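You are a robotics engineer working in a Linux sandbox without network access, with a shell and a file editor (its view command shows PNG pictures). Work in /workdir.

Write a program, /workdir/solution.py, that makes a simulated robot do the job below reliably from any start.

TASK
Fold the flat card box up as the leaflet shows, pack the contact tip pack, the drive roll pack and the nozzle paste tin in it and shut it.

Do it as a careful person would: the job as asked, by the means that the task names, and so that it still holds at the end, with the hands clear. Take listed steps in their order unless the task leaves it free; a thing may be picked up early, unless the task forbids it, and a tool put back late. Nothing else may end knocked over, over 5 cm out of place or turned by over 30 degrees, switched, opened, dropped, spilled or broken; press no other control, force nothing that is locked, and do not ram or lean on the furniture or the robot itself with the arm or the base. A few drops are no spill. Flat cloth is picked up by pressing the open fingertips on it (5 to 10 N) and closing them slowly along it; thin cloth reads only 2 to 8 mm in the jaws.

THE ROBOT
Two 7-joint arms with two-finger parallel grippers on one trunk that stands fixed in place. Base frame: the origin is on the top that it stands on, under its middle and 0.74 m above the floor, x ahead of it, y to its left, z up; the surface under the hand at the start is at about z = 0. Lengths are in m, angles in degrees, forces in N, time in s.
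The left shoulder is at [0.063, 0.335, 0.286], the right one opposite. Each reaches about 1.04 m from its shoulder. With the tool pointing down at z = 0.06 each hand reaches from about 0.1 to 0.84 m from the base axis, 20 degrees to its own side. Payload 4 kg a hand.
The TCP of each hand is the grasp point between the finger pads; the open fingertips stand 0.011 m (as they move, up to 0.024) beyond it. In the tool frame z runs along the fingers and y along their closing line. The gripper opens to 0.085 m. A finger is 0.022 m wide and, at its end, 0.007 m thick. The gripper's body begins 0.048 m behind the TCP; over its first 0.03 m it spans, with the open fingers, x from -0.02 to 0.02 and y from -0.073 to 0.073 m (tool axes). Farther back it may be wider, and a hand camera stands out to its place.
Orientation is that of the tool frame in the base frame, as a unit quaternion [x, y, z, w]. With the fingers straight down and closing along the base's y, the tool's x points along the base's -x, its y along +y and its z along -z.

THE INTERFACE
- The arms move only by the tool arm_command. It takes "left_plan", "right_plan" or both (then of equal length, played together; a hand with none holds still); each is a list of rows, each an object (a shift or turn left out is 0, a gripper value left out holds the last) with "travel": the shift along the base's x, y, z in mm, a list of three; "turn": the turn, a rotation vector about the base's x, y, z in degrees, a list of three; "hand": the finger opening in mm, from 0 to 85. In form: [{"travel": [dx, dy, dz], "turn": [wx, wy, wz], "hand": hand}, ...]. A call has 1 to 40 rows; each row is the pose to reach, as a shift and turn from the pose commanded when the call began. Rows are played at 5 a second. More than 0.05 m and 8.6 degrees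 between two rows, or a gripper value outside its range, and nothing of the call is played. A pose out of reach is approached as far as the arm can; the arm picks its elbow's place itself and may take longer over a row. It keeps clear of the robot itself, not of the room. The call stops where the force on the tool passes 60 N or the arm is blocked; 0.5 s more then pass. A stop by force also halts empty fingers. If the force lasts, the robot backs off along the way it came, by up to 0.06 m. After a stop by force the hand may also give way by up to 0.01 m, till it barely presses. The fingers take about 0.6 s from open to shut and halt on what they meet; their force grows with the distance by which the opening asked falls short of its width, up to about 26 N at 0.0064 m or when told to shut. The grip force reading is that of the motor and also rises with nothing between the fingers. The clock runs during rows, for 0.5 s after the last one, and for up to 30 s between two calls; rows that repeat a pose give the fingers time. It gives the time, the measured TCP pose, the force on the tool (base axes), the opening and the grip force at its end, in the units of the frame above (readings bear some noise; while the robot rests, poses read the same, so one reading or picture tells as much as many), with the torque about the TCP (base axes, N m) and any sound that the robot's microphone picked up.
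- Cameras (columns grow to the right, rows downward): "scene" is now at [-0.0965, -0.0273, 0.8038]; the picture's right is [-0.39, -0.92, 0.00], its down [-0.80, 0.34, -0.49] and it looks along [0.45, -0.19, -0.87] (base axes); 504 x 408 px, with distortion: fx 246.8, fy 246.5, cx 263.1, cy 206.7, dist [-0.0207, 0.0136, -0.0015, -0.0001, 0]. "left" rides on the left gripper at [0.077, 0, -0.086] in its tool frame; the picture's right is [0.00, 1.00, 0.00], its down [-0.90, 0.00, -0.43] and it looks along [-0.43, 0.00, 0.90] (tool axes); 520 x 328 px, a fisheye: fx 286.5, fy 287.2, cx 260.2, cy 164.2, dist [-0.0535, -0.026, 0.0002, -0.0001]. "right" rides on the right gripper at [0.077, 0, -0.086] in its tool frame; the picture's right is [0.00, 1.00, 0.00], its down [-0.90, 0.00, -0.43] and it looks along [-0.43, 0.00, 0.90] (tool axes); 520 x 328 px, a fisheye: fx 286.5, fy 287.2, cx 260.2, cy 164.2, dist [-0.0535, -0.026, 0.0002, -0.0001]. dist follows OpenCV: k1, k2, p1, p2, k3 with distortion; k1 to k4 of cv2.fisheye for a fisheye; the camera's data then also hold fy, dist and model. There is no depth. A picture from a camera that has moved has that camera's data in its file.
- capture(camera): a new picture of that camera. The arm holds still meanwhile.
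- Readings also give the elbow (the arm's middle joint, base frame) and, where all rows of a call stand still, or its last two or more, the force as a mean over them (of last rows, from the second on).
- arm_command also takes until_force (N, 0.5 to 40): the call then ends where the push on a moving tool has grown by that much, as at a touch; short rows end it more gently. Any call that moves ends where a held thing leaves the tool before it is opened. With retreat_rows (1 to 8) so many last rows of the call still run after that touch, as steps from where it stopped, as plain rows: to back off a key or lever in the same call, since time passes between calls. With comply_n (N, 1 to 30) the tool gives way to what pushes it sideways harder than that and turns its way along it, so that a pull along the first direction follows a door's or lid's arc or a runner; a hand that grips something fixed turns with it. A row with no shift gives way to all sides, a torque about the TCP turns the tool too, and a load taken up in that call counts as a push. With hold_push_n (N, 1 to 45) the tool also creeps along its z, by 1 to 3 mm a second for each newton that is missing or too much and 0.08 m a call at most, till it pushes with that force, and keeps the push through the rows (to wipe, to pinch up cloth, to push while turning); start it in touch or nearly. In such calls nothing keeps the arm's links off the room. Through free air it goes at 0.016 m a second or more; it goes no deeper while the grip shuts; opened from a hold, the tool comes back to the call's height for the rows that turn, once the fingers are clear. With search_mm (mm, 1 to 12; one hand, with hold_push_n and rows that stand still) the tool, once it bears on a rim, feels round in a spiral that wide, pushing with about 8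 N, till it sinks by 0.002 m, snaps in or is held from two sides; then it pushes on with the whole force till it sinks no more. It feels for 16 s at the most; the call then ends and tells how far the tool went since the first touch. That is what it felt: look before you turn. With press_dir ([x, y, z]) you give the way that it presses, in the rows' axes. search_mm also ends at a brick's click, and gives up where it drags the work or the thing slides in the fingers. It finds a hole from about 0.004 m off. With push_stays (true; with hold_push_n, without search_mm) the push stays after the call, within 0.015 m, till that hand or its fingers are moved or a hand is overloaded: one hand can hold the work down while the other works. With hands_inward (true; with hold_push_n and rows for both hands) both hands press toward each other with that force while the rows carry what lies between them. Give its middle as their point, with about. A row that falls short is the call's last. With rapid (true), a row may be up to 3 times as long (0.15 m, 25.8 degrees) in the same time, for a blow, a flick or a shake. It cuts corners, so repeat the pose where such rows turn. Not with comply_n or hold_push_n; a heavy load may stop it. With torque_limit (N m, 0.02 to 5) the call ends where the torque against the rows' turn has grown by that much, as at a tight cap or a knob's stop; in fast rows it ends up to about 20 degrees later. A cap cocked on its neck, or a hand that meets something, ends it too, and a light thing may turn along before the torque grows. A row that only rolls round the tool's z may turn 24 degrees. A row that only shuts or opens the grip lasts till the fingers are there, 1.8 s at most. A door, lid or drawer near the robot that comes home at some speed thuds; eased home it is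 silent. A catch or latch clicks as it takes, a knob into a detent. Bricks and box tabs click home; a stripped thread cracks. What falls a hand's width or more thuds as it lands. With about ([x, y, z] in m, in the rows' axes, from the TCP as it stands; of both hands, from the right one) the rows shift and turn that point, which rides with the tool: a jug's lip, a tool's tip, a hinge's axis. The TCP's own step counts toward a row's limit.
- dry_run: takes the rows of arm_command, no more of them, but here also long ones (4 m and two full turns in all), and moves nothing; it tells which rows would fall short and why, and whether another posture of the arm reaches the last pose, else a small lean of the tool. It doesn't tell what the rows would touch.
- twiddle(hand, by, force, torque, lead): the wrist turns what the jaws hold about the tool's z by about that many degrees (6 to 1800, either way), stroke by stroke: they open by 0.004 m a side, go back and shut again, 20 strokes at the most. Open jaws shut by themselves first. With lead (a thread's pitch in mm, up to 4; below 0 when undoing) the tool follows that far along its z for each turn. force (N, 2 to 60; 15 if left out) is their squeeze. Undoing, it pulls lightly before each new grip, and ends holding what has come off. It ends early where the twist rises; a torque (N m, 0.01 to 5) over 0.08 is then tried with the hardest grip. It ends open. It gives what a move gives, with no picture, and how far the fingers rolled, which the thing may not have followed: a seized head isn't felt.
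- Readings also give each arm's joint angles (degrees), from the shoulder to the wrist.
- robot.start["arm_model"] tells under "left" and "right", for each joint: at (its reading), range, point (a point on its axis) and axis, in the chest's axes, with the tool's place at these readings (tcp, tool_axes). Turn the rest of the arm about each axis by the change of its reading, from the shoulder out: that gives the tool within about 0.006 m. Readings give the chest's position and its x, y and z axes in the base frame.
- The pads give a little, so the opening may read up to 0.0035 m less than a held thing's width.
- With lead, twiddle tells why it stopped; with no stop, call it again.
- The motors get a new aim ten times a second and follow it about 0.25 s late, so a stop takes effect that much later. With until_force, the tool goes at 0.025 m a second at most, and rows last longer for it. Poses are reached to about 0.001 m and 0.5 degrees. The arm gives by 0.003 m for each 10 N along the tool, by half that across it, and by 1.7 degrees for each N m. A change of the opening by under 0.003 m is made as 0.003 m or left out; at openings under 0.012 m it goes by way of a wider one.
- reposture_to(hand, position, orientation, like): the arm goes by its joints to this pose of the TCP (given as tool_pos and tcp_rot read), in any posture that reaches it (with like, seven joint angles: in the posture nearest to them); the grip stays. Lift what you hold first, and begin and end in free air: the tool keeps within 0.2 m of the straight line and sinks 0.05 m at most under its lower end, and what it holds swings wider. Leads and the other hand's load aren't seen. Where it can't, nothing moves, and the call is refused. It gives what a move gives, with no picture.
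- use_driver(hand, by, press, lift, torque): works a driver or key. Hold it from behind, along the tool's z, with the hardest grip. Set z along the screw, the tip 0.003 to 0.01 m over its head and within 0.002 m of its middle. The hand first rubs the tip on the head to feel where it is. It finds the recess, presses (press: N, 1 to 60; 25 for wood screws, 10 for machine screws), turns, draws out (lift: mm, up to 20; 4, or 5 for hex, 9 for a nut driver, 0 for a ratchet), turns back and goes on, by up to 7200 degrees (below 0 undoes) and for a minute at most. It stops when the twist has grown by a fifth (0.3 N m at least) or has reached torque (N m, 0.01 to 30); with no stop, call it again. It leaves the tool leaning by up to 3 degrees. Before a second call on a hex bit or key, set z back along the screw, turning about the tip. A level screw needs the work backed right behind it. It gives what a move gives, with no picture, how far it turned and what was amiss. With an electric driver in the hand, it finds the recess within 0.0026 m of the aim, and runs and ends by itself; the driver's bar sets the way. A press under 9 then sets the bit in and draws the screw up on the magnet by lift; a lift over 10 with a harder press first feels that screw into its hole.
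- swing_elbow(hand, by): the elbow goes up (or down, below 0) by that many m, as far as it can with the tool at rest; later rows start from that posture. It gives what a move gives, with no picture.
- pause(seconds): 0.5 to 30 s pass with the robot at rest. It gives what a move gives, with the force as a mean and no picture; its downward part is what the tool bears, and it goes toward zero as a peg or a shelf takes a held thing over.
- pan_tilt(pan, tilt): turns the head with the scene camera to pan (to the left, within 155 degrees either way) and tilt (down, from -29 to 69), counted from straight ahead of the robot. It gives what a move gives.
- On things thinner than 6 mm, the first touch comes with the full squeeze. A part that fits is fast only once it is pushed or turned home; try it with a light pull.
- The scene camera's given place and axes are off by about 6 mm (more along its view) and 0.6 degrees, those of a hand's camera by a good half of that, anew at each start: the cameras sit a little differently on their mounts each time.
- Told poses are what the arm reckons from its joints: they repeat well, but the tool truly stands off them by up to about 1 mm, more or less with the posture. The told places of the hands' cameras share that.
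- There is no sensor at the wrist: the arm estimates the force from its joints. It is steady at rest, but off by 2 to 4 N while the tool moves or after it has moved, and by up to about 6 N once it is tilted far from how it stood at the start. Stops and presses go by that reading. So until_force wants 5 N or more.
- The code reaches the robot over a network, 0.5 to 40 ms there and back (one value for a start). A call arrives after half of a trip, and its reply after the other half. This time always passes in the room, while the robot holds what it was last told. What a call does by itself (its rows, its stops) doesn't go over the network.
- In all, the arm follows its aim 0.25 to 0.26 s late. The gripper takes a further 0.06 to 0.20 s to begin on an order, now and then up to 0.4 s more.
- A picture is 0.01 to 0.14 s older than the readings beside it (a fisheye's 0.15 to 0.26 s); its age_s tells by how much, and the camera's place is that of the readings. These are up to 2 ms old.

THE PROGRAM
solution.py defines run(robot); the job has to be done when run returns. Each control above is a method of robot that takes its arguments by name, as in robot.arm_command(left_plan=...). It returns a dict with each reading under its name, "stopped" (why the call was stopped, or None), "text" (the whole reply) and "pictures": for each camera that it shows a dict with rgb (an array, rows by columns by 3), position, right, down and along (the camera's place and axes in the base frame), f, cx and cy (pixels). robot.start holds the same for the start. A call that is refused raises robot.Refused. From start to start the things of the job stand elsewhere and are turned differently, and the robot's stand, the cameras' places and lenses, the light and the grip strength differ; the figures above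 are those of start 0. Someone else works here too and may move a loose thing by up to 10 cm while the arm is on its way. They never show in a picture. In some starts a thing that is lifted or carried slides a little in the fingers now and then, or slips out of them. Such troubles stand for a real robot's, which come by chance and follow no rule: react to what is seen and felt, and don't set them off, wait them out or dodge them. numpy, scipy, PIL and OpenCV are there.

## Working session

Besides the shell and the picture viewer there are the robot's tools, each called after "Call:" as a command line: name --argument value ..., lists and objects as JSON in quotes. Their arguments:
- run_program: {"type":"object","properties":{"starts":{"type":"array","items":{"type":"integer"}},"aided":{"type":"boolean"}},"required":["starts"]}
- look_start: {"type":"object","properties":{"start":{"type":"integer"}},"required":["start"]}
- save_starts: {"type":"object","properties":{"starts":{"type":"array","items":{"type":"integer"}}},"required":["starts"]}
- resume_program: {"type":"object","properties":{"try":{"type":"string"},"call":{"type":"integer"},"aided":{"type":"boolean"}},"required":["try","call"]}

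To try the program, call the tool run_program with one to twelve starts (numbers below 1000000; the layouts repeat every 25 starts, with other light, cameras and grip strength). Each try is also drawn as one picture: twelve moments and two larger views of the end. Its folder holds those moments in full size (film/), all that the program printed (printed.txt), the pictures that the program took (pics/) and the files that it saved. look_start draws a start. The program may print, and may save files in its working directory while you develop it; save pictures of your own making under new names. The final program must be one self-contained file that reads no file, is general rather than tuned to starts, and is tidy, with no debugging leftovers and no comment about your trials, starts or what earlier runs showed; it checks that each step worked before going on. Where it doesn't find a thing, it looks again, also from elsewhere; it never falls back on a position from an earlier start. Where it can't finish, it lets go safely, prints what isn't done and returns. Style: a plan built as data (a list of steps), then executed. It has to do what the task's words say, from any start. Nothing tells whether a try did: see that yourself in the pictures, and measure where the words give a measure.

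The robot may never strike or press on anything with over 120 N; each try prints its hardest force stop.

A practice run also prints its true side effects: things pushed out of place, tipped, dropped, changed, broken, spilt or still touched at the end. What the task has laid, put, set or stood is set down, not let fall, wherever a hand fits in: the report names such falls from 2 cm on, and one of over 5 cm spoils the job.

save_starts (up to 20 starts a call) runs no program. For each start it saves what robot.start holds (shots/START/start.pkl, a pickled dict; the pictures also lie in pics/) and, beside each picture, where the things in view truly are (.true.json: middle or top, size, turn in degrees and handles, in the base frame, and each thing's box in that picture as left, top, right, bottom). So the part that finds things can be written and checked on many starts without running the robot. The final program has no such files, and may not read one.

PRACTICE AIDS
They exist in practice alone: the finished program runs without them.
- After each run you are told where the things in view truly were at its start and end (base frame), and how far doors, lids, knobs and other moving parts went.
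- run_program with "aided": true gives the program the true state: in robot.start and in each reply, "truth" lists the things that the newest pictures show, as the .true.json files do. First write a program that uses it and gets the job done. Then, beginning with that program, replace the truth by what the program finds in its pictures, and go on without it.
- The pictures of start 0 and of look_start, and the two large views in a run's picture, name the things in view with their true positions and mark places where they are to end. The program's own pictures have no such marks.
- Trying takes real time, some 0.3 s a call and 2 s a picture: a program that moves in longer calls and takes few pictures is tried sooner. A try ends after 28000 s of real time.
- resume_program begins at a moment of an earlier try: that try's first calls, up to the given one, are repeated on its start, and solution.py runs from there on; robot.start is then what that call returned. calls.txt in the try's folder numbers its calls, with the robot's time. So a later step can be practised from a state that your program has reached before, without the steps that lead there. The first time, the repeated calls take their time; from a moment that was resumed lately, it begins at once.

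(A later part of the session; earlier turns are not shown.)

Call:
run_program --starts '[125,126,127,128,129,130,133,134,136,137,140,143]' --aided true

```text
start 125: the program ran to its end; ended at 1198 s after 808 calls; force stops 0; side effects: none; picture: runs/094_start125/film.png
truly, at the start (base frame, m): flat card box middle [0.186, -0.211, 0.002], turned 45.0 degrees; contact tip pack middle [0.438, -0.366, 0.009], turned -162.0 degrees; flat card box inside top [0.184, -0.21, 0.003], turned 45.0 degrees; drive roll pack middle [0.445, -0.519, 0.009], turned 74.0 degrees; nozzle paste tin middle [0.328, -0.471, 0.01], turned 32.0 degrees; leaflet middle [0.347, -0.036, 0.133], turned -48.0 degrees; flat card box inner wall middle [0.3, -0.327, 0.002], turned to -0.0 degrees (shut 90.0, open 0.0); flat card box wall top middle [0.279, -0.306, 0.002], turned to -0.0 degrees (shut 90.0, open 0.0); flat card box right front ear middle [0.338, -0.205, 0.002], turned to -0.0 degrees (shut 90.0, open 0.0); flat card box left front ear middle [0.178, -0.364, 0.002], turned to -0.0 degrees (shut 90.0, open 0.0); flat card box front wall middle [0.258, -0.285, 0.002], turned to -0.0 degrees (shut 90.0, open 0.0); flat card box right side middle [0.266, -0.132, 0.002], turned to -0.0 degrees (shut 90.0, open 0.0)
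truly, at the end (base frame, m): flat card box middle [0.356, -0.38, 0.002], turned 158.0 degrees; leaflet middle [0.347, -0.036, 0.133], turned -48.0 degrees
truly, parts that move: flat card box inner wall turns from 90 (shut) to 0 (open) degrees: -0 at the start, -0 to 108.9 on the way, 96.4 at the end; flat card box wall top turns from 90 (shut) to 0 (open) degrees: -0 at the start, -0 to 98.4 on the way, 82.7 at the end; flat card box right front ear turns from 90 (shut) to 0 (open) degrees: -0 at the start, -75.9 to 172.1 on the way, 89.6 at the end; flat card box left front ear turns from 90 (shut) to 0 (open) degrees: -0 at the start, -72.6 to 172.1 on the way, 89.6 at the end; flat card box front wall turns from 90 (shut) to 0 (open) degrees: -0 at the start, -0.1 to 90.5 on the way, 89.5 at the end; flat card box right side turns from 90 (shut) to 0 (open) degrees: -0 at the start, -0 to 160.2 on the way, 90.1 at the end; flat card box right back ear turns from 90 (shut) to 0 (open) degrees: 0 at the start, -75.9 to 172.1 on the way, 89.8 at the end; flat card box back wall turns from 90 (shut) to 0 (open) degrees: -0 at the start, -0.4 to 90.5 on the way, 87.7 at the end
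Setback: there is no free route for the arms
Once more: raise the right side
Setback: the drive roll pack is not where it was
Setback: the arm stopped in row 3 (right hand): the held thing left the tool; the commanded pose is now the measured one
Once more: pack the drive roll pack

start 126: the program ran to its end; ended at 1118 s after 770 calls; force stops 0; side effects: none; picture: runs/094_start126/film.png
truly, at the start (base frame, m): flat card box middle [0.166, 0.147, 0.002], turned 174.0 degrees; contact tip pack middle [0.255, 0.374, 0.009], turned -73.0 degrees; flat card box inside top [0.166, 0.146, 0.003], turned 174.0 degrees; drive roll pack middle [0.205, 0.482, 0.009], turned -174.0 degrees; nozzle paste tin middle [0.211, 0.615, 0.01], turned 180.0 degrees; flat card box left back ear middle [0.268, 0.034, 0.002], turned to 0.0 degrees (shut 90.0, open 0.0); flat card box left lid wing middle [0.247, -0.066, 0.002], turned to 0.0 degrees (shut 90.0, open 0.0); flat card box left side middle [0.278, 0.136, 0.002], turned to -0.0 degrees (shut 90.0, open 0.0); flat card box back wall middle [0.155, 0.045, 0.002], turned to -0.0 degrees (shut 90.0, open 0.0); flat card box lid middle [0.145, -0.053, 0.002], turned to 0.0 degrees (shut 90.0, open 0.0); flat card box left front ear middle [0.288, 0.238, 0.002], turned to -0.0 degrees (shut 90.0, open 0.0); flat card box lid flap middle [0.136, -0.146, 0.002], turned to 0.0 degrees (shut 90.0, open 0.0); flat card box inner wall middle [0.182, 0.309, 0.002], turned to -0.0 degrees (shut 90.0, open 0.0); flat card box wall top middle [0.179, 0.28, 0.002], turned to -0.0 degrees (shut 90.0, open 0.0); flat card box front wall middle [0.176, 0.25, 0.002], turned to -0.0 degrees (shut 90.0, open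 0.0); flat card box right lid wing middle [0.043, -0.046, 0.002], turned to 0.0 degrees (shut 90.0, open 0.0)
truly, at the end (base frame, m): flat card box left lid wing middle [0.238, 0.209, 0.034], turned to 91.8 degrees (shut 90.0, open 0.0); flat card box left side middle [0.237, 0.216, 0.028], turned to 90.2 degrees (shut 90.0, open 0.0); flat card box back wall middle [0.254, 0.101, 0.028], turned to 87.7 degrees (shut 90.0, open 0.0); flat card box lid middle [0.195, 0.14, 0.054], turned to 92.4 degrees (shut 90.0, open 0.0); flat card box right lid wing middle [0.148, 0.074, 0.034], turned to 92.9 degrees (shut 90.0, open 0.0); flat card box right side middle [0.141, 0.072, 0.028], turned to 90.2 degrees (shut 90.0, open 0.0); flat card box wall top middle [0.128, 0.185, 0.055], turned to 80.6 degrees (shut 90.0, open 0.0); flat card box lid flap middle [0.135, 0.18, 0.032], turned to 87.4 degrees (shut 90.0, open 0.0)
truly, parts that move: flat card box left back ear turns from 90 (shut) to 0 (open) degrees: 0 at the start, -72.9 to 172 on the way, 92 at the end; flat card box left lid wing turns from 90 (shut) to 0 (open) degrees: 0 at the start, 0 to 159.2 on the way, 91.8 at the end; flat card box left side turns from 90 (shut) to 0 (open) degrees: -0 at the start, -0 to 159.3 on the way, 90.2 at the end; flat card box back wall turns from 90 (shut) to 0 (open) degrees: -0 at the start, -0.3 to 90.5 on the way, 87.7 at the end; flat card box lid turns from 90 (shut) to 0 (open) degrees: 0 at the start, -0.3 to 92.6 on the way, 92.4 at the end; flat card box left front ear turns from 90 (shut) to 0 (open) degrees: -0 at the start, -73 to 172 on the way, 89.6 at the end; flat card box lid flap turns from 90 (shut) to 0 (open) degrees: 0 at the start, -21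 to 121 on the way, 87.4 at the end; flat card box inner wall turns from 90 (shut) to 0 (open) degrees: -0 at the start, -0 to 108.7 on the way, 98.5 at the end

start 127: the program ran to its end; ended at 1068 s after 739 calls; force stops 0; side effects: none; picture: runs/094_start127/film.png
truly, at the start (base frame, m): flat card box middle [0.279, -0.358, 0.002], turned 55.0 degrees; contact tip pack middle [0.396, -0.56, 0.009], turned -160.0 degrees; flat card box inside top [0.277, -0.357, 0.003], turned 55.0 degrees; drive roll pack middle [0.522, -0.445, 0.009], turned 44.0 degrees; nozzle paste tin middle [0.575, -0.619, 0.01], turned 76.0 degrees; leaflet middle [0.506, -0.158, 0.133], turned -36.0 degrees; flat card box inner wall middle [0.411, -0.452, 0.002], turned to -0.0 degrees (shut 90.0, open 0.0); flat card box left front ear middle [0.297, -0.509, 0.002], turned to -0.0 degrees (shut 90.0, open 0.0); flat card box wall top middle [0.387, -0.435, 0.002], turned to -0.0 degrees (shut 90.0, open 0.0); flat card box front wall middle [0.363, -0.418, 0.002], turned to -0.0 degrees (shut 90.0, open 0.0); flat card box right side middle [0.344, -0.266, 0.002], turned to -0.0 degrees (shut 90.0, open 0.0); flat card box right front ear middle [0.428, -0.325, 0.002], turned to -0.0 degrees (shut 90.0, open 0.0); flat card box left side middle [0.213, -0.45, 0.002], turned to -0.0 degrees (shut 90.0, open 0.0); flat card box right back ear middle [0.261, -0.206, 0.002], turned to 0.0 degrees (shut 90.0, open 0.0)
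truly, at the end (base frame, m): flat card box middle [0.336, -0.337, 0.002], turned 162.0 degrees; leaflet middle [0.506, -0.158, 0.133], turned -36.0 degrees
truly, parts that move: flat card box inner wall turns from 90 (shut) to 0 (open) degrees: -0 at the start, -0 to 109.8 on the way, 98.7 at the end; flat card box left front ear turns from 90 (shut) to 0 (open) degrees: -0 at the start, -71.5 to 172.1 on the way, 89.6 at the end; flat card box wall top turns from 90 (shut) to 0 (open) degrees: -0 at the start, -0 to 94.1 on the way, 80.4 at the end; flat card box front wall turns from 90 (shut) to 0 (open) degrees: -0 at the start, -0.1 to 90.5 on the way, 89.6 at the end; flat card box right side turns from 90 (shut) to 0 (open) degrees: -0 at the start, -0 to 160.5 on the way, 90 at the end; flat card box right front ear turns from 90 (shut) to 0 (open) degrees: -0 at the start, -76.8 to 172.1 on the way, 89.6 at the end; flat card box left side turns from 90 (shut) to 0 (open) degrees: -0 at the start, -0 to 158.8 on the way, 90.7 at the end; flat card box right back ear turns from 90 (shut) to 0 (open) degrees: 0 at the start, -76.7 to 172.1 on the way, 90.4 at the end
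Setback: the fingers did not close on the nozzle paste tin
Once more: pack the nozzle paste tin

start 128: the program ran to its end; ended at 1080 s after 714 calls; force stops 0; side effects: none; picture: runs/094_start128/film.png
truly, at the start (base frame, m): flat card box middle [0.212, -0.255, 0.002], turned 54.0 degrees; contact tip pack middle [0.249, -0.542, 0.009], turned 168.0 degrees; flat card box inside top [0.211, -0.254, 0.003], turned 54.0 degrees; drive roll pack middle [0.441, -0.374, 0.009], turned 118.0 degrees; nozzle paste tin middle [0.384, -0.522, 0.01], turned 131.0 degrees; leaflet middle [0.496, -0.1, 0.133], turned -51.0 degrees; flat card box inner wall middle [0.344, -0.35, 0.002], turned to -0.0 degrees (shut 90.0, open 0.0); flat card box wall top middle [0.32, -0.333, 0.002], turned to -0.0 degrees (shut 90.0, open 0.0); flat card box right front ear middle [0.361, -0.223, 0.002], turned to -0.0 degrees (shut 90.0, open 0.0); flat card box left front ear middle [0.229, -0.406, 0.002], turned to -0.0 degrees (shut 90.0, open 0.0); flat card box right side middle [0.278, -0.163, 0.002], turned to -0.0 degrees (shut 90.0, open 0.0); flat card box front wall middle [0.296, -0.315, 0.002], turned to -0.0 degrees (shut 90.0, open 0.0); flat card box right back ear middle [0.195, -0.103, 0.002], turned to 0.0 degrees (shut 90.0, open 0.0)
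truly, at the end (base frame, m): flat card box middle [0.274, -0.187, 0.002], turned -143.0 degrees; flat card box wall top middle [0.23, -0.128, 0.055], turned to 82.1 degrees (shut 90.0, open 0.0); leaflet middle [0.496, -0.1, 0.133], turned -51.0 degrees; flat card box left side middle [0.343, -0.136, 0.028], turned to 91.0 degrees (shut 90.0, open 0.0); flat card box front wall middle [0.228, -0.126, 0.028], turned to 89.5 degrees (shut 90.0, open 0.0); flat card box lid flap middle [0.235, -0.135, 0.034], turned to 88.1 degrees (shut 90.0, open 0.0); flat card box inner wall middle [0.232, -0.132, 0.029], turned to 97.1 degrees (shut 90.0, open 0.0); flat card box lid middle [0.278, -0.193, 0.055], turned to 91.6 degrees (shut 90.0, open 0.0); flat card box back wall middle [0.32, -0.25, 0.028], turned to 87.6 degrees (shut 90.0, open 0.0); flat card box right lid wing middle [0.211, -0.239, 0.035], turned to 92.5 degrees (shut 90.0, open 0.0); flat card box right side middle [0.204, -0.239, 0.028], turned to 90.0 degrees (shut 90.0, open 0.0)
truly, parts that move: flat card box inner wall turns from 90 (shut) to 0 (open) degrees: -0 at the start, -0 to 109 on the way, 97.1 at the end; flat card box wall top turns from 90 (shut) to 0 (open) degrees: -0 at the start, -0 to 98.6 on the way, 82.1 at the end; flat card box right front ear turns from 90 (shut) to 0 (open) degrees: -0 at the start, -76.4 to 172.1 on the way, 89.6 at the end; flat card box left front ear turns from 90 (shut) to 0 (open) degrees: -0 at the start, -75.9 to 172 on the way, 89.6 at the end; flat card box right side turns from 90 (shut) to 0 (open) degrees: -0 at the start, -0 to 160.4 on the way, 90 at the end; flat card box front wall turns from 90 (shut) to 0 (open) degrees: -0 at the start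, -0 to 90.4 on the way, 89.5 at the end; flat card box right back ear turns from 90 (shut) to 0 (open) degrees: 0 at the start, -76.4 to 172 on the way, 90.5 at the end; flat card box back wall turns from 90 (shut) to 0 (open) degrees: -0 at the start, -0.4 to 90.5 on the way, 87.6 at the end

start 129: the program ran to its end; ended at 1041 s after 694 calls; force stops 0; side effects: none; picture: runs/094_start129/film.png
truly, at the start (base frame, m): flat card box middle [0.312, -0.304, 0.002], turned 65.0 degrees; contact tip pack middle [0.554, -0.432, 0.009], turned -88.0 degrees; flat card box inside top [0.31, -0.303, 0.003], turned 65.0 degrees; drive roll pack middle [0.451, -0.591, 0.009], turned 137.0 degrees; nozzle paste tin middle [0.393, -0.641, 0.01], turned 107.0 degrees; leaflet middle [0.486, -0.093, 0.133], turned -48.0 degrees; flat card box right front ear middle [0.452, -0.244, 0.002], turned to -0.0 degrees (shut 90.0, open 0.0); flat card box right side middle [0.359, -0.201, 0.002], turned to -0.0 degrees (shut 90.0, open 0.0); flat card box left side middle [0.264, -0.406, 0.002], turned to -0.0 degrees (shut 90.0, open 0.0); flat card box right back ear middle [0.266, -0.158, 0.002], turned to 0.0 degrees (shut 90.0, open 0.0); flat card box left front ear middle [0.357, -0.449, 0.002], turned to -0.0 degrees (shut 90.0, open 0.0); flat card box left back ear middle [0.171, -0.363, 0.002], turned to 0.0 degrees (shut 90.0, open 0.0)
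truly, at the end (base frame, m): flat card box middle [0.3, -0.461, 0.002], turned 119.0 degrees; flat card box left lid wing middle [0.336, -0.534, 0.035], turned to 92.8 degrees (shut 90.0, open 0.0); flat card box left side middle [0.342, -0.537, 0.028], turned to 89.9 degrees (shut 90.0, open 0.0); flat card box lid middle [0.294, -0.465, 0.055], turned to 91.7 degrees (shut 90.0, open 0.0); flat card box wall top middle [0.364, -0.426, 0.055], turned to 79.1 degrees (shut 90.0, open 0.0); flat card box lid flap middle [0.357, -0.43, 0.034], turned to 88.0 degrees (shut 90.0, open 0.0); flat card box inner wall middle [0.361, -0.427, 0.03], turned to 100.0 degrees (shut 90.0, open 0.0); flat card box front wall middle [0.367, -0.424, 0.028], turned to 89.6 degrees (shut 90.0, open 0.0); flat card box back wall middle [0.232, -0.499, 0.028], turned to 87.7 degrees (shut 90.0, open 0.0); flat card box right lid wing middle [0.258, -0.392, 0.035], turned to 92.8 degrees (shut 90.0, open 0.0); flat card box right side middle [0.258, -0.386, 0.028], turned to 89.8 degrees (shut 90.0, open 0.0); leaflet middle [0.486, -0.093, 0.133], turned -48.0 degrees
truly, parts that move: flat card box right front ear turns from 90 (shut) to 0 (open) degrees: -0 at the start, -70.8 to 172 on the way, 89.6 at the end; flat card box right side turns from 90 (shut) to 0 (open) degrees: -0 at the start, -0 to 158.6 on the way, 89.8 at the end; flat card box left side turns from 90 (shut) to 0 (open) degrees: -0 at the start, -0 to 159.2 on the way, 89.9 at the end; flat card box right back ear turns from 90 (shut) to 0 (open) degrees: 0 at the start, -70.8 to 172 on the way, 93.2 at the end; flat card box left front ear turns from 90 (shut) to 0 (open) degrees: -0 at the start, -72.7 to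 172 on the way, 89.6 at the end; flat card box left back ear turns from 90 (shut) to 0 (open) degrees: 0 at the start, -72.6 to 172 on the way, 90.6 at the end; flat card box front wall turns from 90 (shut) to 0 (open) degrees: -0 at the start, -0.1 to 91.2 on the way, 89.6 at the end; flat card box wall top turns from 90 (shut) to 0 (open) degrees: -0 at the start, -0 to 92.1 on the way, 79.1 at the end

start 130: the program ran to its end; ended at 1065 s after 685 calls; force stops 0; side effects: none; picture: runs/094_start130/film.png
truly, at the start (base frame, m): flat card box middle [0.274, -0.418, 0.002], turned 53.0 degrees; contact tip pack middle [0.557, -0.499, 0.009], turned -125.0 degrees; flat card box inside top [0.273, -0.417, 0.003], turned 53.0 degrees; drive roll pack middle [0.468, -0.67, 0.009], turned 155.0 degrees; nozzle paste tin middle [0.389, -0.617, 0.01], turned 118.0 degrees; leaflet middle [0.468, -0.148, 0.133], turned -54.0 degrees; flat card box inner wall middle [0.404, -0.516, 0.002], turned to -0.0 degrees (shut 90.0, open 0.0); flat card box wall top middle [0.38, -0.498, 0.002], turned to -0.0 degrees (shut 90.0, open 0.0); flat card box front wall middle [0.356, -0.48, 0.002], turned to -0.0 degrees (shut 90.0, open 0.0); flat card box left front ear middle [0.287, -0.57, 0.002], turned to -0.0 degrees (shut 90.0, open 0.0); flat card box right front ear middle [0.424, -0.39, 0.002], turned to -0.0 degrees (shut 90.0, open 0.0); flat card box left side middle [0.206, -0.508, 0.002], turned to -0.0 degrees (shut 90.0, open 0.0); flat card box right side middle [0.343, -0.328, 0.002], turned to -0.0 degrees (shut 90.0, open 0.0); flat card box right back ear middle [0.261, -0.266, 0.002], turned to 0.0 degrees (shut 90.0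, open 0.0); flat card box back wall middle [0.192, -0.355, 0.002], turned to -0.0 degrees (shut 90.0, open 0.0); flat card box right lid wing middle [0.174, -0.212, 0.002], turned to 0.0 degrees (shut 90.0, open 0.0)
truly, at the end (base frame, m): flat card box middle [0.268, -0.289, 0.002], turned -136.0 degrees; flat card box wall top middle [0.217, -0.236, 0.055], turned to 82.0 degrees (shut 90.0, open 0.0); leaflet middle [0.468, -0.148, 0.133], turned -54.0 degrees; flat card box lid flap middle [0.223, -0.242, 0.038], turned to 89.0 degrees (shut 90.0, open 0.0); flat card box front wall middle [0.215, -0.234, 0.028], turned to 89.5 degrees (shut 90.0, open 0.0); flat card box inner wall middle [0.22, -0.239, 0.029], turned to 97.2 degrees (shut 90.0, open 0.0); flat card box left side middle [0.33, -0.229, 0.028], turned to 91.2 degrees (shut 90.0, open 0.0)
truly, parts that move: flat card box inner wall turns from 90 (shut) to 0 (open) degrees: -0 at the start, -0 to 108.2 on the way, 97.2 at the end; flat card box wall top turns from 90 (shut) to 0 (open) degrees: -0 at the start, -0 to 98 on the way, 82 at the end; flat card box front wall turns from 90 (shut) to 0 (open) degrees: -0 at the start, -0.1 to 90.4 on the way, 89.5 at the end; flat card box left front ear turns from 90 (shut) to 0 (open) degrees: -0 at the start, -73.2 to 172 on the way, 89.6 at the end; flat card box right front ear turns from 90 (shut) to 0 (open) degrees: -0 at the start, -75.9 to 172 on the way, 89.6 at the end; flat card box left side turns from 90 (shut) to 0 (open) degrees: -0 at the start, -0 to 159.4 on the way, 91.2 at the end; flat card box right side turns from 90 (shut) to 0 (open) degrees: -0 at the start, -0 to 160.2 on the way, 91.3 at the end; flat card box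 right back ear turns from 90 (shut) to 0 (open) degrees: 0 at the start, -75.8 to 172 on the way, 90.7 at the end
Setback: the fingers did not close on the drive roll pack
Once more: pack the drive roll pack

start 133: the program ran to its end; ended at 1048 s after 690 calls; force stops 0; side effects: none; picture: runs/094_start133/film.png
truly, at the start (base frame, m): flat card box middle [0.286, -0.347, 0.002], turned 68.0 degrees; contact tip pack middle [0.452, -0.555, 0.009], turned 114.0 degrees; flat card box inside top [0.284, -0.347, 0.003], turned 68.0 degrees; drive roll pack middle [0.419, -0.672, 0.009], turned -45.0 degrees; nozzle paste tin middle [0.558, -0.474, 0.01], turned -59.0 degrees; leaflet middle [0.501, -0.138, 0.133], turned -47.0 degrees; flat card box inner wall middle [0.436, -0.409, 0.002], turned to -0.0 degrees (shut 90.0, open 0.0); flat card box left front ear middle [0.337, -0.491, 0.002], turned to -0.0 degrees (shut 90.0, open 0.0); flat card box wall top middle [0.409, -0.398, 0.002], turned to -0.0 degrees (shut 90.0, open 0.0); flat card box front wall middle [0.381, -0.387, 0.002], turned to -0.0 degrees (shut 90.0, open 0.0); flat card box left side middle [0.242, -0.452, 0.002], turned to -0.0 degrees (shut 90.0, open 0.0); flat card box right front ear middle [0.424, -0.282, 0.002], turned to -0.0 degrees (shut 90.0, open 0.0); flat card box right side middle [0.329, -0.243, 0.002], turned to -0.0 degrees (shut 90.0, open 0.0); flat card box right back ear middle [0.234, -0.204, 0.002], turned to 0.0 degrees (shut 90.0, open 0.0); flat card box left back ear middle [0.148, -0.412, 0.002], turned to 0.0 degrees (shut 90.0, open 0.0)
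truly, at the end (base frame, m): leaflet middle [0.501, -0.138, 0.133], turned -47.0 degrees; flat card box wall top middle [0.231, -0.185, 0.055], turned to 82.8 degrees (shut 90.0, open 0.0); flat card box left side middle [0.344, -0.184, 0.028], turned to 90.7 degrees (shut 90.0, open 0.0); flat card box front wall middle [0.229, -0.183, 0.028], turned to 89.5 degrees (shut 90.0, open 0.0); flat card box lid flap middle [0.237, -0.191, 0.038], turned to 89.1 degrees (shut 90.0, open 0.0); flat card box lid middle [0.284, -0.246, 0.057], turned to 90.3 degrees (shut 90.0, open 0.0); flat card box right back ear middle [0.284, -0.333, 0.028], turned to 90.5 degrees (shut 90.0, open 0.0)
truly, parts that move: flat card box inner wall turns from 90 (shut) to 0 (open) degrees: -0 at the start, -0 to 109.1 on the way, 96.4 at the end; flat card box left front ear turns from 90 (shut) to 0 (open) degrees: -0 at the start, -73.3 to 172 on the way, 89.6 at the end; flat card box wall top turns from 90 (shut) to 0 (open) degrees: -0 at the start, -0 to 98.4 on the way, 82.8 at the end; flat card box front wall turns from 90 (shut) to 0 (open) degrees: -0 at the start, -0 to 90.5 on the way, 89.5 at the end; flat card box left side turns from 90 (shut) to 0 (open) degrees: -0 at the start, -0 to 159.4 on the way, 90.7 at the end; flat card box right front ear turns from 90 (shut) to 0 (open) degrees: -0 at the start, -75.2 to 172 on the way, 89.6 at the end; flat card box right side turns from 90 (shut) to 0 (open) degrees: -0 at the start, -0 to 160 on the way, 90.4 at the end; flat card box right back ear turns from 90 (shut) to 0 (open) degrees: 0 at the start, -75.2 to 172 on the way, 90.5 at the end

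start 134: the program ran to its end; ended at 1075 s after 730 calls; force stops 0; side effects: none; picture: runs/094_start134/film.png
truly, at the start (base frame, m): flat card box middle [0.184, -0.057, 0.002], turned -174.0 degrees; contact tip pack middle [0.215, 0.224, 0.009], turned -176.0 degrees; flat card box inside top [0.184, -0.059, 0.003], turned -174.0 degrees; drive roll pack middle [0.036, 0.155, 0.009], turned 165.0 degrees; nozzle paste tin middle [0.269, 0.147, 0.01], turned -27.0 degrees; flat card box left side middle [0.297, -0.045, 0.002], turned to -0.0 degrees (shut 90.0, open 0.0); flat card box left back ear middle [0.308, -0.147, 0.002], turned to 0.0 degrees (shut 90.0, open 0.0); flat card box left front ear middle [0.285, 0.057, 0.002], turned to -0.0 degrees (shut 90.0, open 0.0); flat card box left lid wing middle [0.308, -0.249, 0.002], turned to 0.0 degrees (shut 90.0, open 0.0); flat card box back wall middle [0.195, -0.16, 0.002], turned to -0.0 degrees (shut 90.0, open 0.0); flat card box front wall middle [0.173, 0.045, 0.002], turned to -0.0 degrees (shut 90.0, open 0.0); flat card box wall top middle [0.17, 0.075, 0.002], turned to -0.0 degrees (shut 90.0, open 0.0); flat card box lid middle [0.206, -0.257, 0.002], turned to 0.0 degrees (shut 90.0, open 0.0); flat card box inner wall middle [0.167, 0.104, 0.002], turned to -0.0 degrees (shut 90.0, open 0.0)
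truly, at the end (base frame, m): flat card box middle [0.226, 0.0, 0.002], turned 176.0 degrees; flat card box left lid wing middle [0.307, -0.009, 0.035], turned to 92.9 degrees (shut 90.0, open 0.0); flat card box left side middle [0.312, -0.005, 0.028], turned to 90.7 degrees (shut 90.0, open 0.0); flat card box lid middle [0.226, -0.007, 0.055], turned to 91.8 degrees (shut 90.0, open 0.0); flat card box wall top middle [0.231, 0.073, 0.055], turned to 80.6 degrees (shut 90.0, open 0.0); flat card box front wall middle [0.231, 0.076, 0.028], turned to 89.6 degrees (shut 90.0, open 0.0); flat card box lid flap middle [0.23, 0.065, 0.034], turned to 87.9 degrees (shut 90.0, open 0.0); flat card box inner wall middle [0.23, 0.069, 0.03], turned to 98.5 degrees (shut 90.0, open 0.0); flat card box back wall middle [0.221, -0.078, 0.028], turned to 87.6 degrees (shut 90.0, open 0.0); flat card box right side middle [0.14, 0.005, 0.028], turned to 91.0 degrees (shut 90.0, open 0.0)
truly, parts that move: flat card box left side turns from 90 (shut) to 0 (open) degrees: -0 at the start, -0 to 159.6 on the way, 90.7 at the end; flat card box left back ear turns from 90 (shut) to 0 (open) degrees: 0 at the start, -73.9 to 172 on the way, 90.4 at the end; flat card box left front ear turns from 90 (shut) to 0 (open) degrees: -0 at the start, -73.9 to 172 on the way, 89.6 at the end; flat card box left lid wing turns from 90 (shut) to 0 (open) degrees: 0 at the start, 0 to 158.4 on the way, 92.9 at the end; flat card box back wall turns from 90 (shut) to 0 (open) degrees: -0 at the start, -0.3 to 90.5 on the way, 87.6 at the end; flat card box front wall turns from 90 (shut) to 0 (open) degrees: -0 at the start, -0 to 90.5 on the way, 89.6 at the end; flat card box wall top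 turns from 90 (shut) to 0 (open) degrees: -0 at the start, -0.1 to 95.6 on the way, 80.6 at the end; flat card box lid turns from 90 (shut) to 0 (open) degrees: 0 at the start, -0.4 to 91.8 on the way, 91.8 at the end

start 136: the program ran to its end; ended at 996 s after 668 calls; force stops 0; side effects: none; picture: runs/094_start136/film.png
truly, at the start (base frame, m): flat card box middle [0.273, -0.413, 0.002], turned 19.0 degrees; contact tip pack middle [0.491, -0.542, 0.009], turned -123.0 degrees; flat card box inside top [0.272, -0.411, 0.003], turned 19.0 degrees; drive roll pack middle [0.427, -0.637, 0.009], turned -52.0 degrees; nozzle paste tin middle [0.578, -0.592, 0.01], turned -117.0 degrees; leaflet middle [0.52, -0.192, 0.133], turned -45.0 degrees; flat card box inner wall middle [0.325, -0.567, 0.002], turned to -0.0 degrees (shut 90.0, open 0.0); flat card box wall top middle [0.316, -0.539, 0.002], turned to -0.0 degrees (shut 90.0, open 0.0); flat card box right front ear middle [0.413, -0.474, 0.002], turned to -0.0 degrees (shut 90.0, open 0.0); flat card box front wall middle [0.306, -0.511, 0.002], turned to -0.0 degrees (shut 90.0, open 0.0); flat card box right side middle [0.38, -0.377, 0.002], turned to -0.0 degrees (shut 90.0, open 0.0); flat card box left front ear middle [0.199, -0.546, 0.002], turned to -0.0 degrees (shut 90.0, open 0.0); flat card box left side middle [0.166, -0.449, 0.002], turned to -0.0 degrees (shut 90.0, open 0.0); flat card box right lid wing middle [0.304, -0.186, 0.002], turned to 0.0 degrees (shut 90.0, open 0.0); flat card box right back ear middle [0.347, -0.28, 0.002], turned to 0.0 degrees (shut 90.0, open 0.0); flat card box back wall middle [0.24, -0.315, 0.002], turned to -0.0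 degrees (shut 90.0, open 0.0)
truly, at the end (base frame, m): flat card box middle [0.325, -0.344, 0.002], turned -125.0 degrees; flat card box right side middle [0.275, -0.415, 0.028], turned to 91.1 degrees (shut 90.0, open 0.0); leaflet middle [0.52, -0.192, 0.133], turned -45.0 degrees; flat card box back wall middle [0.389, -0.389, 0.028], turned to 87.5 degrees (shut 90.0, open 0.0); flat card box lid middle [0.331, -0.349, 0.057], turned to 90.6 degrees (shut 90.0, open 0.0)
truly, parts that move: flat card box inner wall turns from 90 (shut) to 0 (open) degrees: -0 at the start, -0 to 109.8 on the way, 99.2 at the end; flat card box wall top turns from 90 (shut) to 0 (open) degrees: -0 at the start, -0 to 92.9 on the way, 79.9 at the end; flat card box right front ear turns from 90 (shut) to 0 (open) degrees: -0 at the start, -75.9 to 172.1 on the way, 89.6 at the end; flat card box front wall turns from 90 (shut) to 0 (open) degrees: -0 at the start, -0.1 to 90.5 on the way, 89.6 at the end; flat card box right side turns from 90 (shut) to 0 (open) degrees: -0 at the start, -0 to 160.2 on the way, 91.1 at the end; flat card box left front ear turns from 90 (shut) to 0 (open) degrees: -0 at the start, -73 to 172.1 on the way, 89.6 at the end; flat card box left side turns from 90 (shut) to 0 (open) degrees: -0 at the start, -0 to 159.3 on the way, 90.1 at the end; flat card box right lid wing turns from 90 (shut) to 0 (open) degrees: 0 at the start, 0 to 159.4 on the way, 93.7 at the end

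start 137: the program ran to its end; ended at 926 s after 645 calls; force stops 0; side effects: none; picture: runs/094_start137/film.png
truly, at the start (base frame, m): flat card box middle [0.281, -0.35, 0.002], turned 39.0 degrees; contact tip pack middle [0.43, -0.714, 0.009], turned -146.0 degrees; flat card box inside top [0.28, -0.348, 0.003], turned 39.0 degrees; drive roll pack middle [0.393, -0.583, 0.009], turned -179.0 degrees; nozzle paste tin middle [0.612, -0.625, 0.01], turned -98.0 degrees; leaflet middle [0.491, -0.062, 0.133], turned -47.0 degrees; flat card box right lid wing middle [0.232, -0.126, 0.002], turned to 0.0 degrees (shut 90.0, open 0.0); flat card box right back ear middle [0.305, -0.199, 0.002], turned to 0.0 degrees (shut 90.0, open 0.0); flat card box inner wall middle [0.384, -0.476, 0.002], turned to -0.0 degrees (shut 90.0, open 0.0); flat card box wall top middle [0.365, -0.453, 0.002], turned to -0.0 degrees (shut 90.0, open 0.0); flat card box right side middle [0.369, -0.278, 0.002], turned to -0.0 degrees (shut 90.0, open 0.0); flat card box front wall middle [0.346, -0.43, 0.002], turned to -0.0 degrees (shut 90.0, open 0.0); flat card box right front ear middle [0.434, -0.358, 0.002], turned to -0.0 degrees (shut 90.0, open 0.0); flat card box lid middle [0.155, -0.193, 0.002], turned to 0.0 degrees (shut 90.0, open 0.0); flat card box back wall middle [0.216, -0.269, 0.002], turned to -0.0 degrees (shut 90.0, open 0.0); flat card box lid flap middle [0.096, -0.12, 0.002], turned to 0.0 degrees (shut 90.0, open 0.0)
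truly, at the end (base frame, m): flat card box left side middle [0.397, -0.457, 0.028], turned to 90.9 degrees (shut 90.0, open 0.0); flat card box left lid wing middle [0.395, -0.45, 0.033], turned to 92.8 degrees (shut 90.0, open 0.0); flat card box wall top middle [0.499, -0.409, 0.055], turned to 81.9 degrees (shut 90.0, open 0.0); flat card box lid middle [0.426, -0.375, 0.053], turned to 93.3 degrees (shut 90.0, open 0.0); flat card box lid flap middle [0.492, -0.405, 0.03], turned to 86.5 degrees (shut 90.0, open 0.0); flat card box inner wall middle [0.496, -0.407, 0.029], turned to 97.2 degrees (shut 90.0, open 0.0); flat card box front wall middle [0.502, -0.41, 0.028], turned to 89.5 degrees (shut 90.0, open 0.0); leaflet middle [0.491, -0.062, 0.133], turned -47.0 degrees; flat card box back wall middle [0.362, -0.346, 0.028], turned to 87.7 degrees (shut 90.0, open 0.0); flat card box right lid wing middle [0.462, -0.303, 0.033], turned to 92.8 degrees (shut 90.0, open 0.0); flat card box right side middle [0.468, -0.3, 0.028], turned to 91.3 degrees (shut 90.0, open 0.0)
truly, parts that move: flat card box right lid wing turns from 90 (shut) to 0 (open) degrees: 0 at the start, 0 to 157.8 on the way, 92.8 at the end; flat card box right back ear turns from 90 (shut) to 0 (open) degrees: 0 at the start, -75.7 to 172 on the way, 91.7 at the end; flat card box inner wall turns from 90 (shut) to 0 (open) degrees: -0 at the start, -0 to 109 on the way, 97.2 at the end; flat card box wall top turns from 90 (shut) to 0 (open) degrees: -0 at the start, -0 to 98.5 on the way, 81.9 at the end; flat card box right side turns from 90 (shut) to 0 (open) degrees: -0 at the start, -0 to 160.2 on the way, 91.3 at the end; flat card box front wall turns from 90 (shut) to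 0 (open) degrees: -0 at the start, -0.1 to 90.5 on the way, 89.5 at the end; flat card box right front ear turns from 90 (shut) to 0 (open) degrees: -0 at the start, -75.8 to 172 on the way, 89.6 at the end; flat card box lid turns from 90 (shut) to 0 (open) degrees: 0 at the start, -0.2 to 93.3 on the way, 93.3 at the end
Setback: the contact tip pack is not where it was
Once more: pack the contact tip pack

start 140: the program ran to its end; ended at 1060 s after 701 calls; force stops 0; side effects: none; picture: runs/094_start140/film.png
truly, at the start (base frame, m): flat card box middle [0.293, -0.336, 0.002], turned 67.0 degrees; contact tip pack middle [0.39, -0.644, 0.009], turned -110.0 degrees; flat card box inside top [0.292, -0.335, 0.003], turned 67.0 degrees; drive roll pack middle [0.484, -0.592, 0.009], turned 177.0 degrees; nozzle paste tin middle [0.279, -0.549, 0.01], turned 110.0 degrees; leaflet middle [0.516, -0.125, 0.133], turned -53.0 degrees; flat card box left front ear middle [0.344, -0.48, 0.002], turned to -0.0 degrees (shut 90.0, open 0.0); flat card box left side middle [0.249, -0.44, 0.002], turned to -0.0 degrees (shut 90.0, open 0.0); flat card box wall top middle [0.416, -0.388, 0.002], turned to -0.0 degrees (shut 90.0, open 0.0); flat card box front wall middle [0.388, -0.376, 0.002], turned to -0.0 degrees (shut 90.0, open 0.0); flat card box inner wall middle [0.443, -0.399, 0.002], turned to -0.0 degrees (shut 90.0, open 0.0); flat card box right side middle [0.337, -0.232, 0.002], turned to -0.0 degrees (shut 90.0, open 0.0); flat card box right front ear middle [0.432, -0.272, 0.002], turned to -0.0 degrees (shut 90.0, open 0.0); flat card box left back ear middle [0.155, -0.4, 0.002], turned to 0.0 degrees (shut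 90.0, open 0.0); flat card box right back ear middle [0.243, -0.192, 0.002], turned to 0.0 degrees (shut 90.0, open 0.0); flat card box back wall middle [0.198, -0.296, 0.002], turned to -0.0 degrees (shut 90.0, open 0.0)
truly, at the end (base frame, m): flat card box middle [0.342, -0.417, 0.002], turned 112.0 degrees; flat card box left lid wing middle [0.37, -0.494, 0.035], turned to 92.4 degrees (shut 90.0, open 0.0); flat card box left side middle [0.375, -0.497, 0.028], turned to 91.2 degrees (shut 90.0, open 0.0); flat card box back wall middle [0.271, -0.447, 0.028], turned to 87.7 degrees (shut 90.0, open 0.0); flat card box lid middle [0.336, -0.42, 0.055], turned to 91.8 degrees (shut 90.0, open 0.0); leaflet middle [0.516, -0.125, 0.133], turned -53.0 degrees; flat card box wall top middle [0.41, -0.389, 0.055], turned to 80.6 degrees (shut 90.0, open 0.0); flat card box lid flap middle [0.403, -0.392, 0.034], turned to 87.9 degrees (shut 90.0, open 0.0); flat card box inner wall middle [0.407, -0.391, 0.03], turned to 98.5 degrees (shut 90.0, open 0.0); flat card box front wall middle [0.413, -0.388, 0.028], turned to 89.5 degrees (shut 90.0, open 0.0); flat card box right side middle [0.31, -0.337, 0.028], turned to 90.3 degrees (shut 90.0, open 0.0)
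truly, parts that move: flat card box left front ear turns from 90 (shut) to 0 (open) degrees: -0 at the start, -73.3 to 172 on the way, 89.6 at the end; flat card box left side turns from 90 (shut) to 0 (open) degrees: -0 at the start, -0 to 159.4 on the way, 91.2 at the end; flat card box wall top turns from 90 (shut) to 0 (open) degrees: -0 at the start, -0 to 96 on the way, 80.6 at the end; flat card box front wall turns from 90 (shut) to 0 (open) degrees: -0 at the start, -0.1 to 90.6 on the way, 89.5 at the end; flat card box inner wall turns from 90 (shut) to 0 (open) degrees: -0 at the start, -0 to 109.2 on the way, 98.5 at the end; flat card box right side turns from 90 (shut) to 0 (open) degrees: -0 at the start, -0 to 158.3 on the way, 90.3 at the end; flat card box right front ear turns from 90 (shut) to 0 (open) degrees: -0 at the start, -69.8 to 172 on the way, 89.6 at the end; flat card box left back ear turns from 90 (shut) to 0 (open) degrees: 0 at the start, -73.3 to 172 on the way, 90.9 at the end

start 143: the program ran to its end; ended at 1169 s after 776 calls; force stops 0; side effects: none; picture: runs/094_start143/film.png
truly, at the start (base frame, m): flat card box middle [0.095, -0.137, 0.002], turned -179.0 degrees; contact tip pack middle [0.225, 0.176, 0.009], turned 38.0 degrees; flat card box inside top [0.095, -0.138, 0.003], turned -179.0 degrees; drive roll pack middle [0.099, 0.143, 0.009], turned 174.0 degrees; nozzle paste tin middle [0.004, 0.205, 0.01], turned -13.0 degrees; flat card box left front ear middle [0.207, -0.033, 0.002], turned to -0.0 degrees (shut 90.0, open 0.0); flat card box left side middle [0.208, -0.136, 0.002], turned to -0.0 degrees (shut 90.0, open 0.0); flat card box inner wall middle [0.093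, 0.026, 0.002], turned to -0.0 degrees (shut 90.0, open 0.0); flat card box wall top middle [0.094, -0.004, 0.002], turned to -0.0 degrees (shut 90.0, open 0.0); flat card box front wall middle [0.094, -0.033, 0.002], turned to -0.0 degrees (shut 90.0, open 0.0); flat card box left back ear middle [0.209, -0.238, 0.002], turned to 0.0 degrees (shut 90.0, open 0.0)
truly, at the end (base frame, m): flat card box middle [0.176, -0.171, 0.002], turned -116.0 degrees; flat card box left side middle [0.213, -0.094, 0.028], turned to 90.5 degrees (shut 90.0, open 0.0); flat card box lid middle [0.182, -0.175, 0.057], turned to 90.8 degrees (shut 90.0, open 0.0); flat card box back wall middle [0.245, -0.206, 0.028], turned to 87.5 degrees (shut 90.0, open 0.0); flat card box wall top middle [0.11, -0.139, 0.055], turned to 80.2 degrees (shut 90.0, open 0.0); flat card box lid flap middle [0.117, -0.143, 0.037], turned to 88.8 degrees (shut 90.0, open 0.0); flat card box inner wall middle [0.113, -0.141, 0.03], turned to 98.9 degrees (shut 90.0, open 0.0); flat card box front wall middle [0.107, -0.138, 0.028], turned to 89.6 degrees (shut 90.0, open 0.0); flat card box right side middle [0.138, -0.249, 0.028], turned to 89.9 degrees (shut 90.0, open 0.0)
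truly, parts that move: flat card box left front ear turns from 90 (shut) to 0 (open) degrees: -0 at the start, -72.4 to 172.1 on the way, 89.6 at the end; flat card box left side turns from 90 (shut) to 0 (open) degrees: -0 at the start, -0 to 159.1 on the way, 90.5 at the end; flat card box inner wall turns from 90 (shut) to 0 (open) degrees: -0 at the start, -0 to 109.6 on the way, 98.9 at the end; flat card box wall top turns from 90 (shut) to 0 (open) degrees: -0 at the start, -0 to 96.4 on the way, 80.2 at the end; flat card box front wall turns from 90 (shut) to 0 (open) degrees: -0 at the start, -0.1 to 90.5 on the way, 89.6 at the end; flat card box left back ear turns from 90 (shut) to 0 (open) degrees: 0 at the start, -72.4 to 172.1 on the way, 91.4 at the end; flat card box left lid wing turns from 90 (shut) to 0 (open) degrees: 0 at the start, 0 to 157.7 on the way, 92.3 at the end; flat card box back wall turns from 90 (shut) to 0 (open) degrees: -0 at the start, -0.8 to 90.5 on the way, 87.5 at the end
Setback: the fingers did not close on the drive roll pack
Once more: pack the drive roll pack
```

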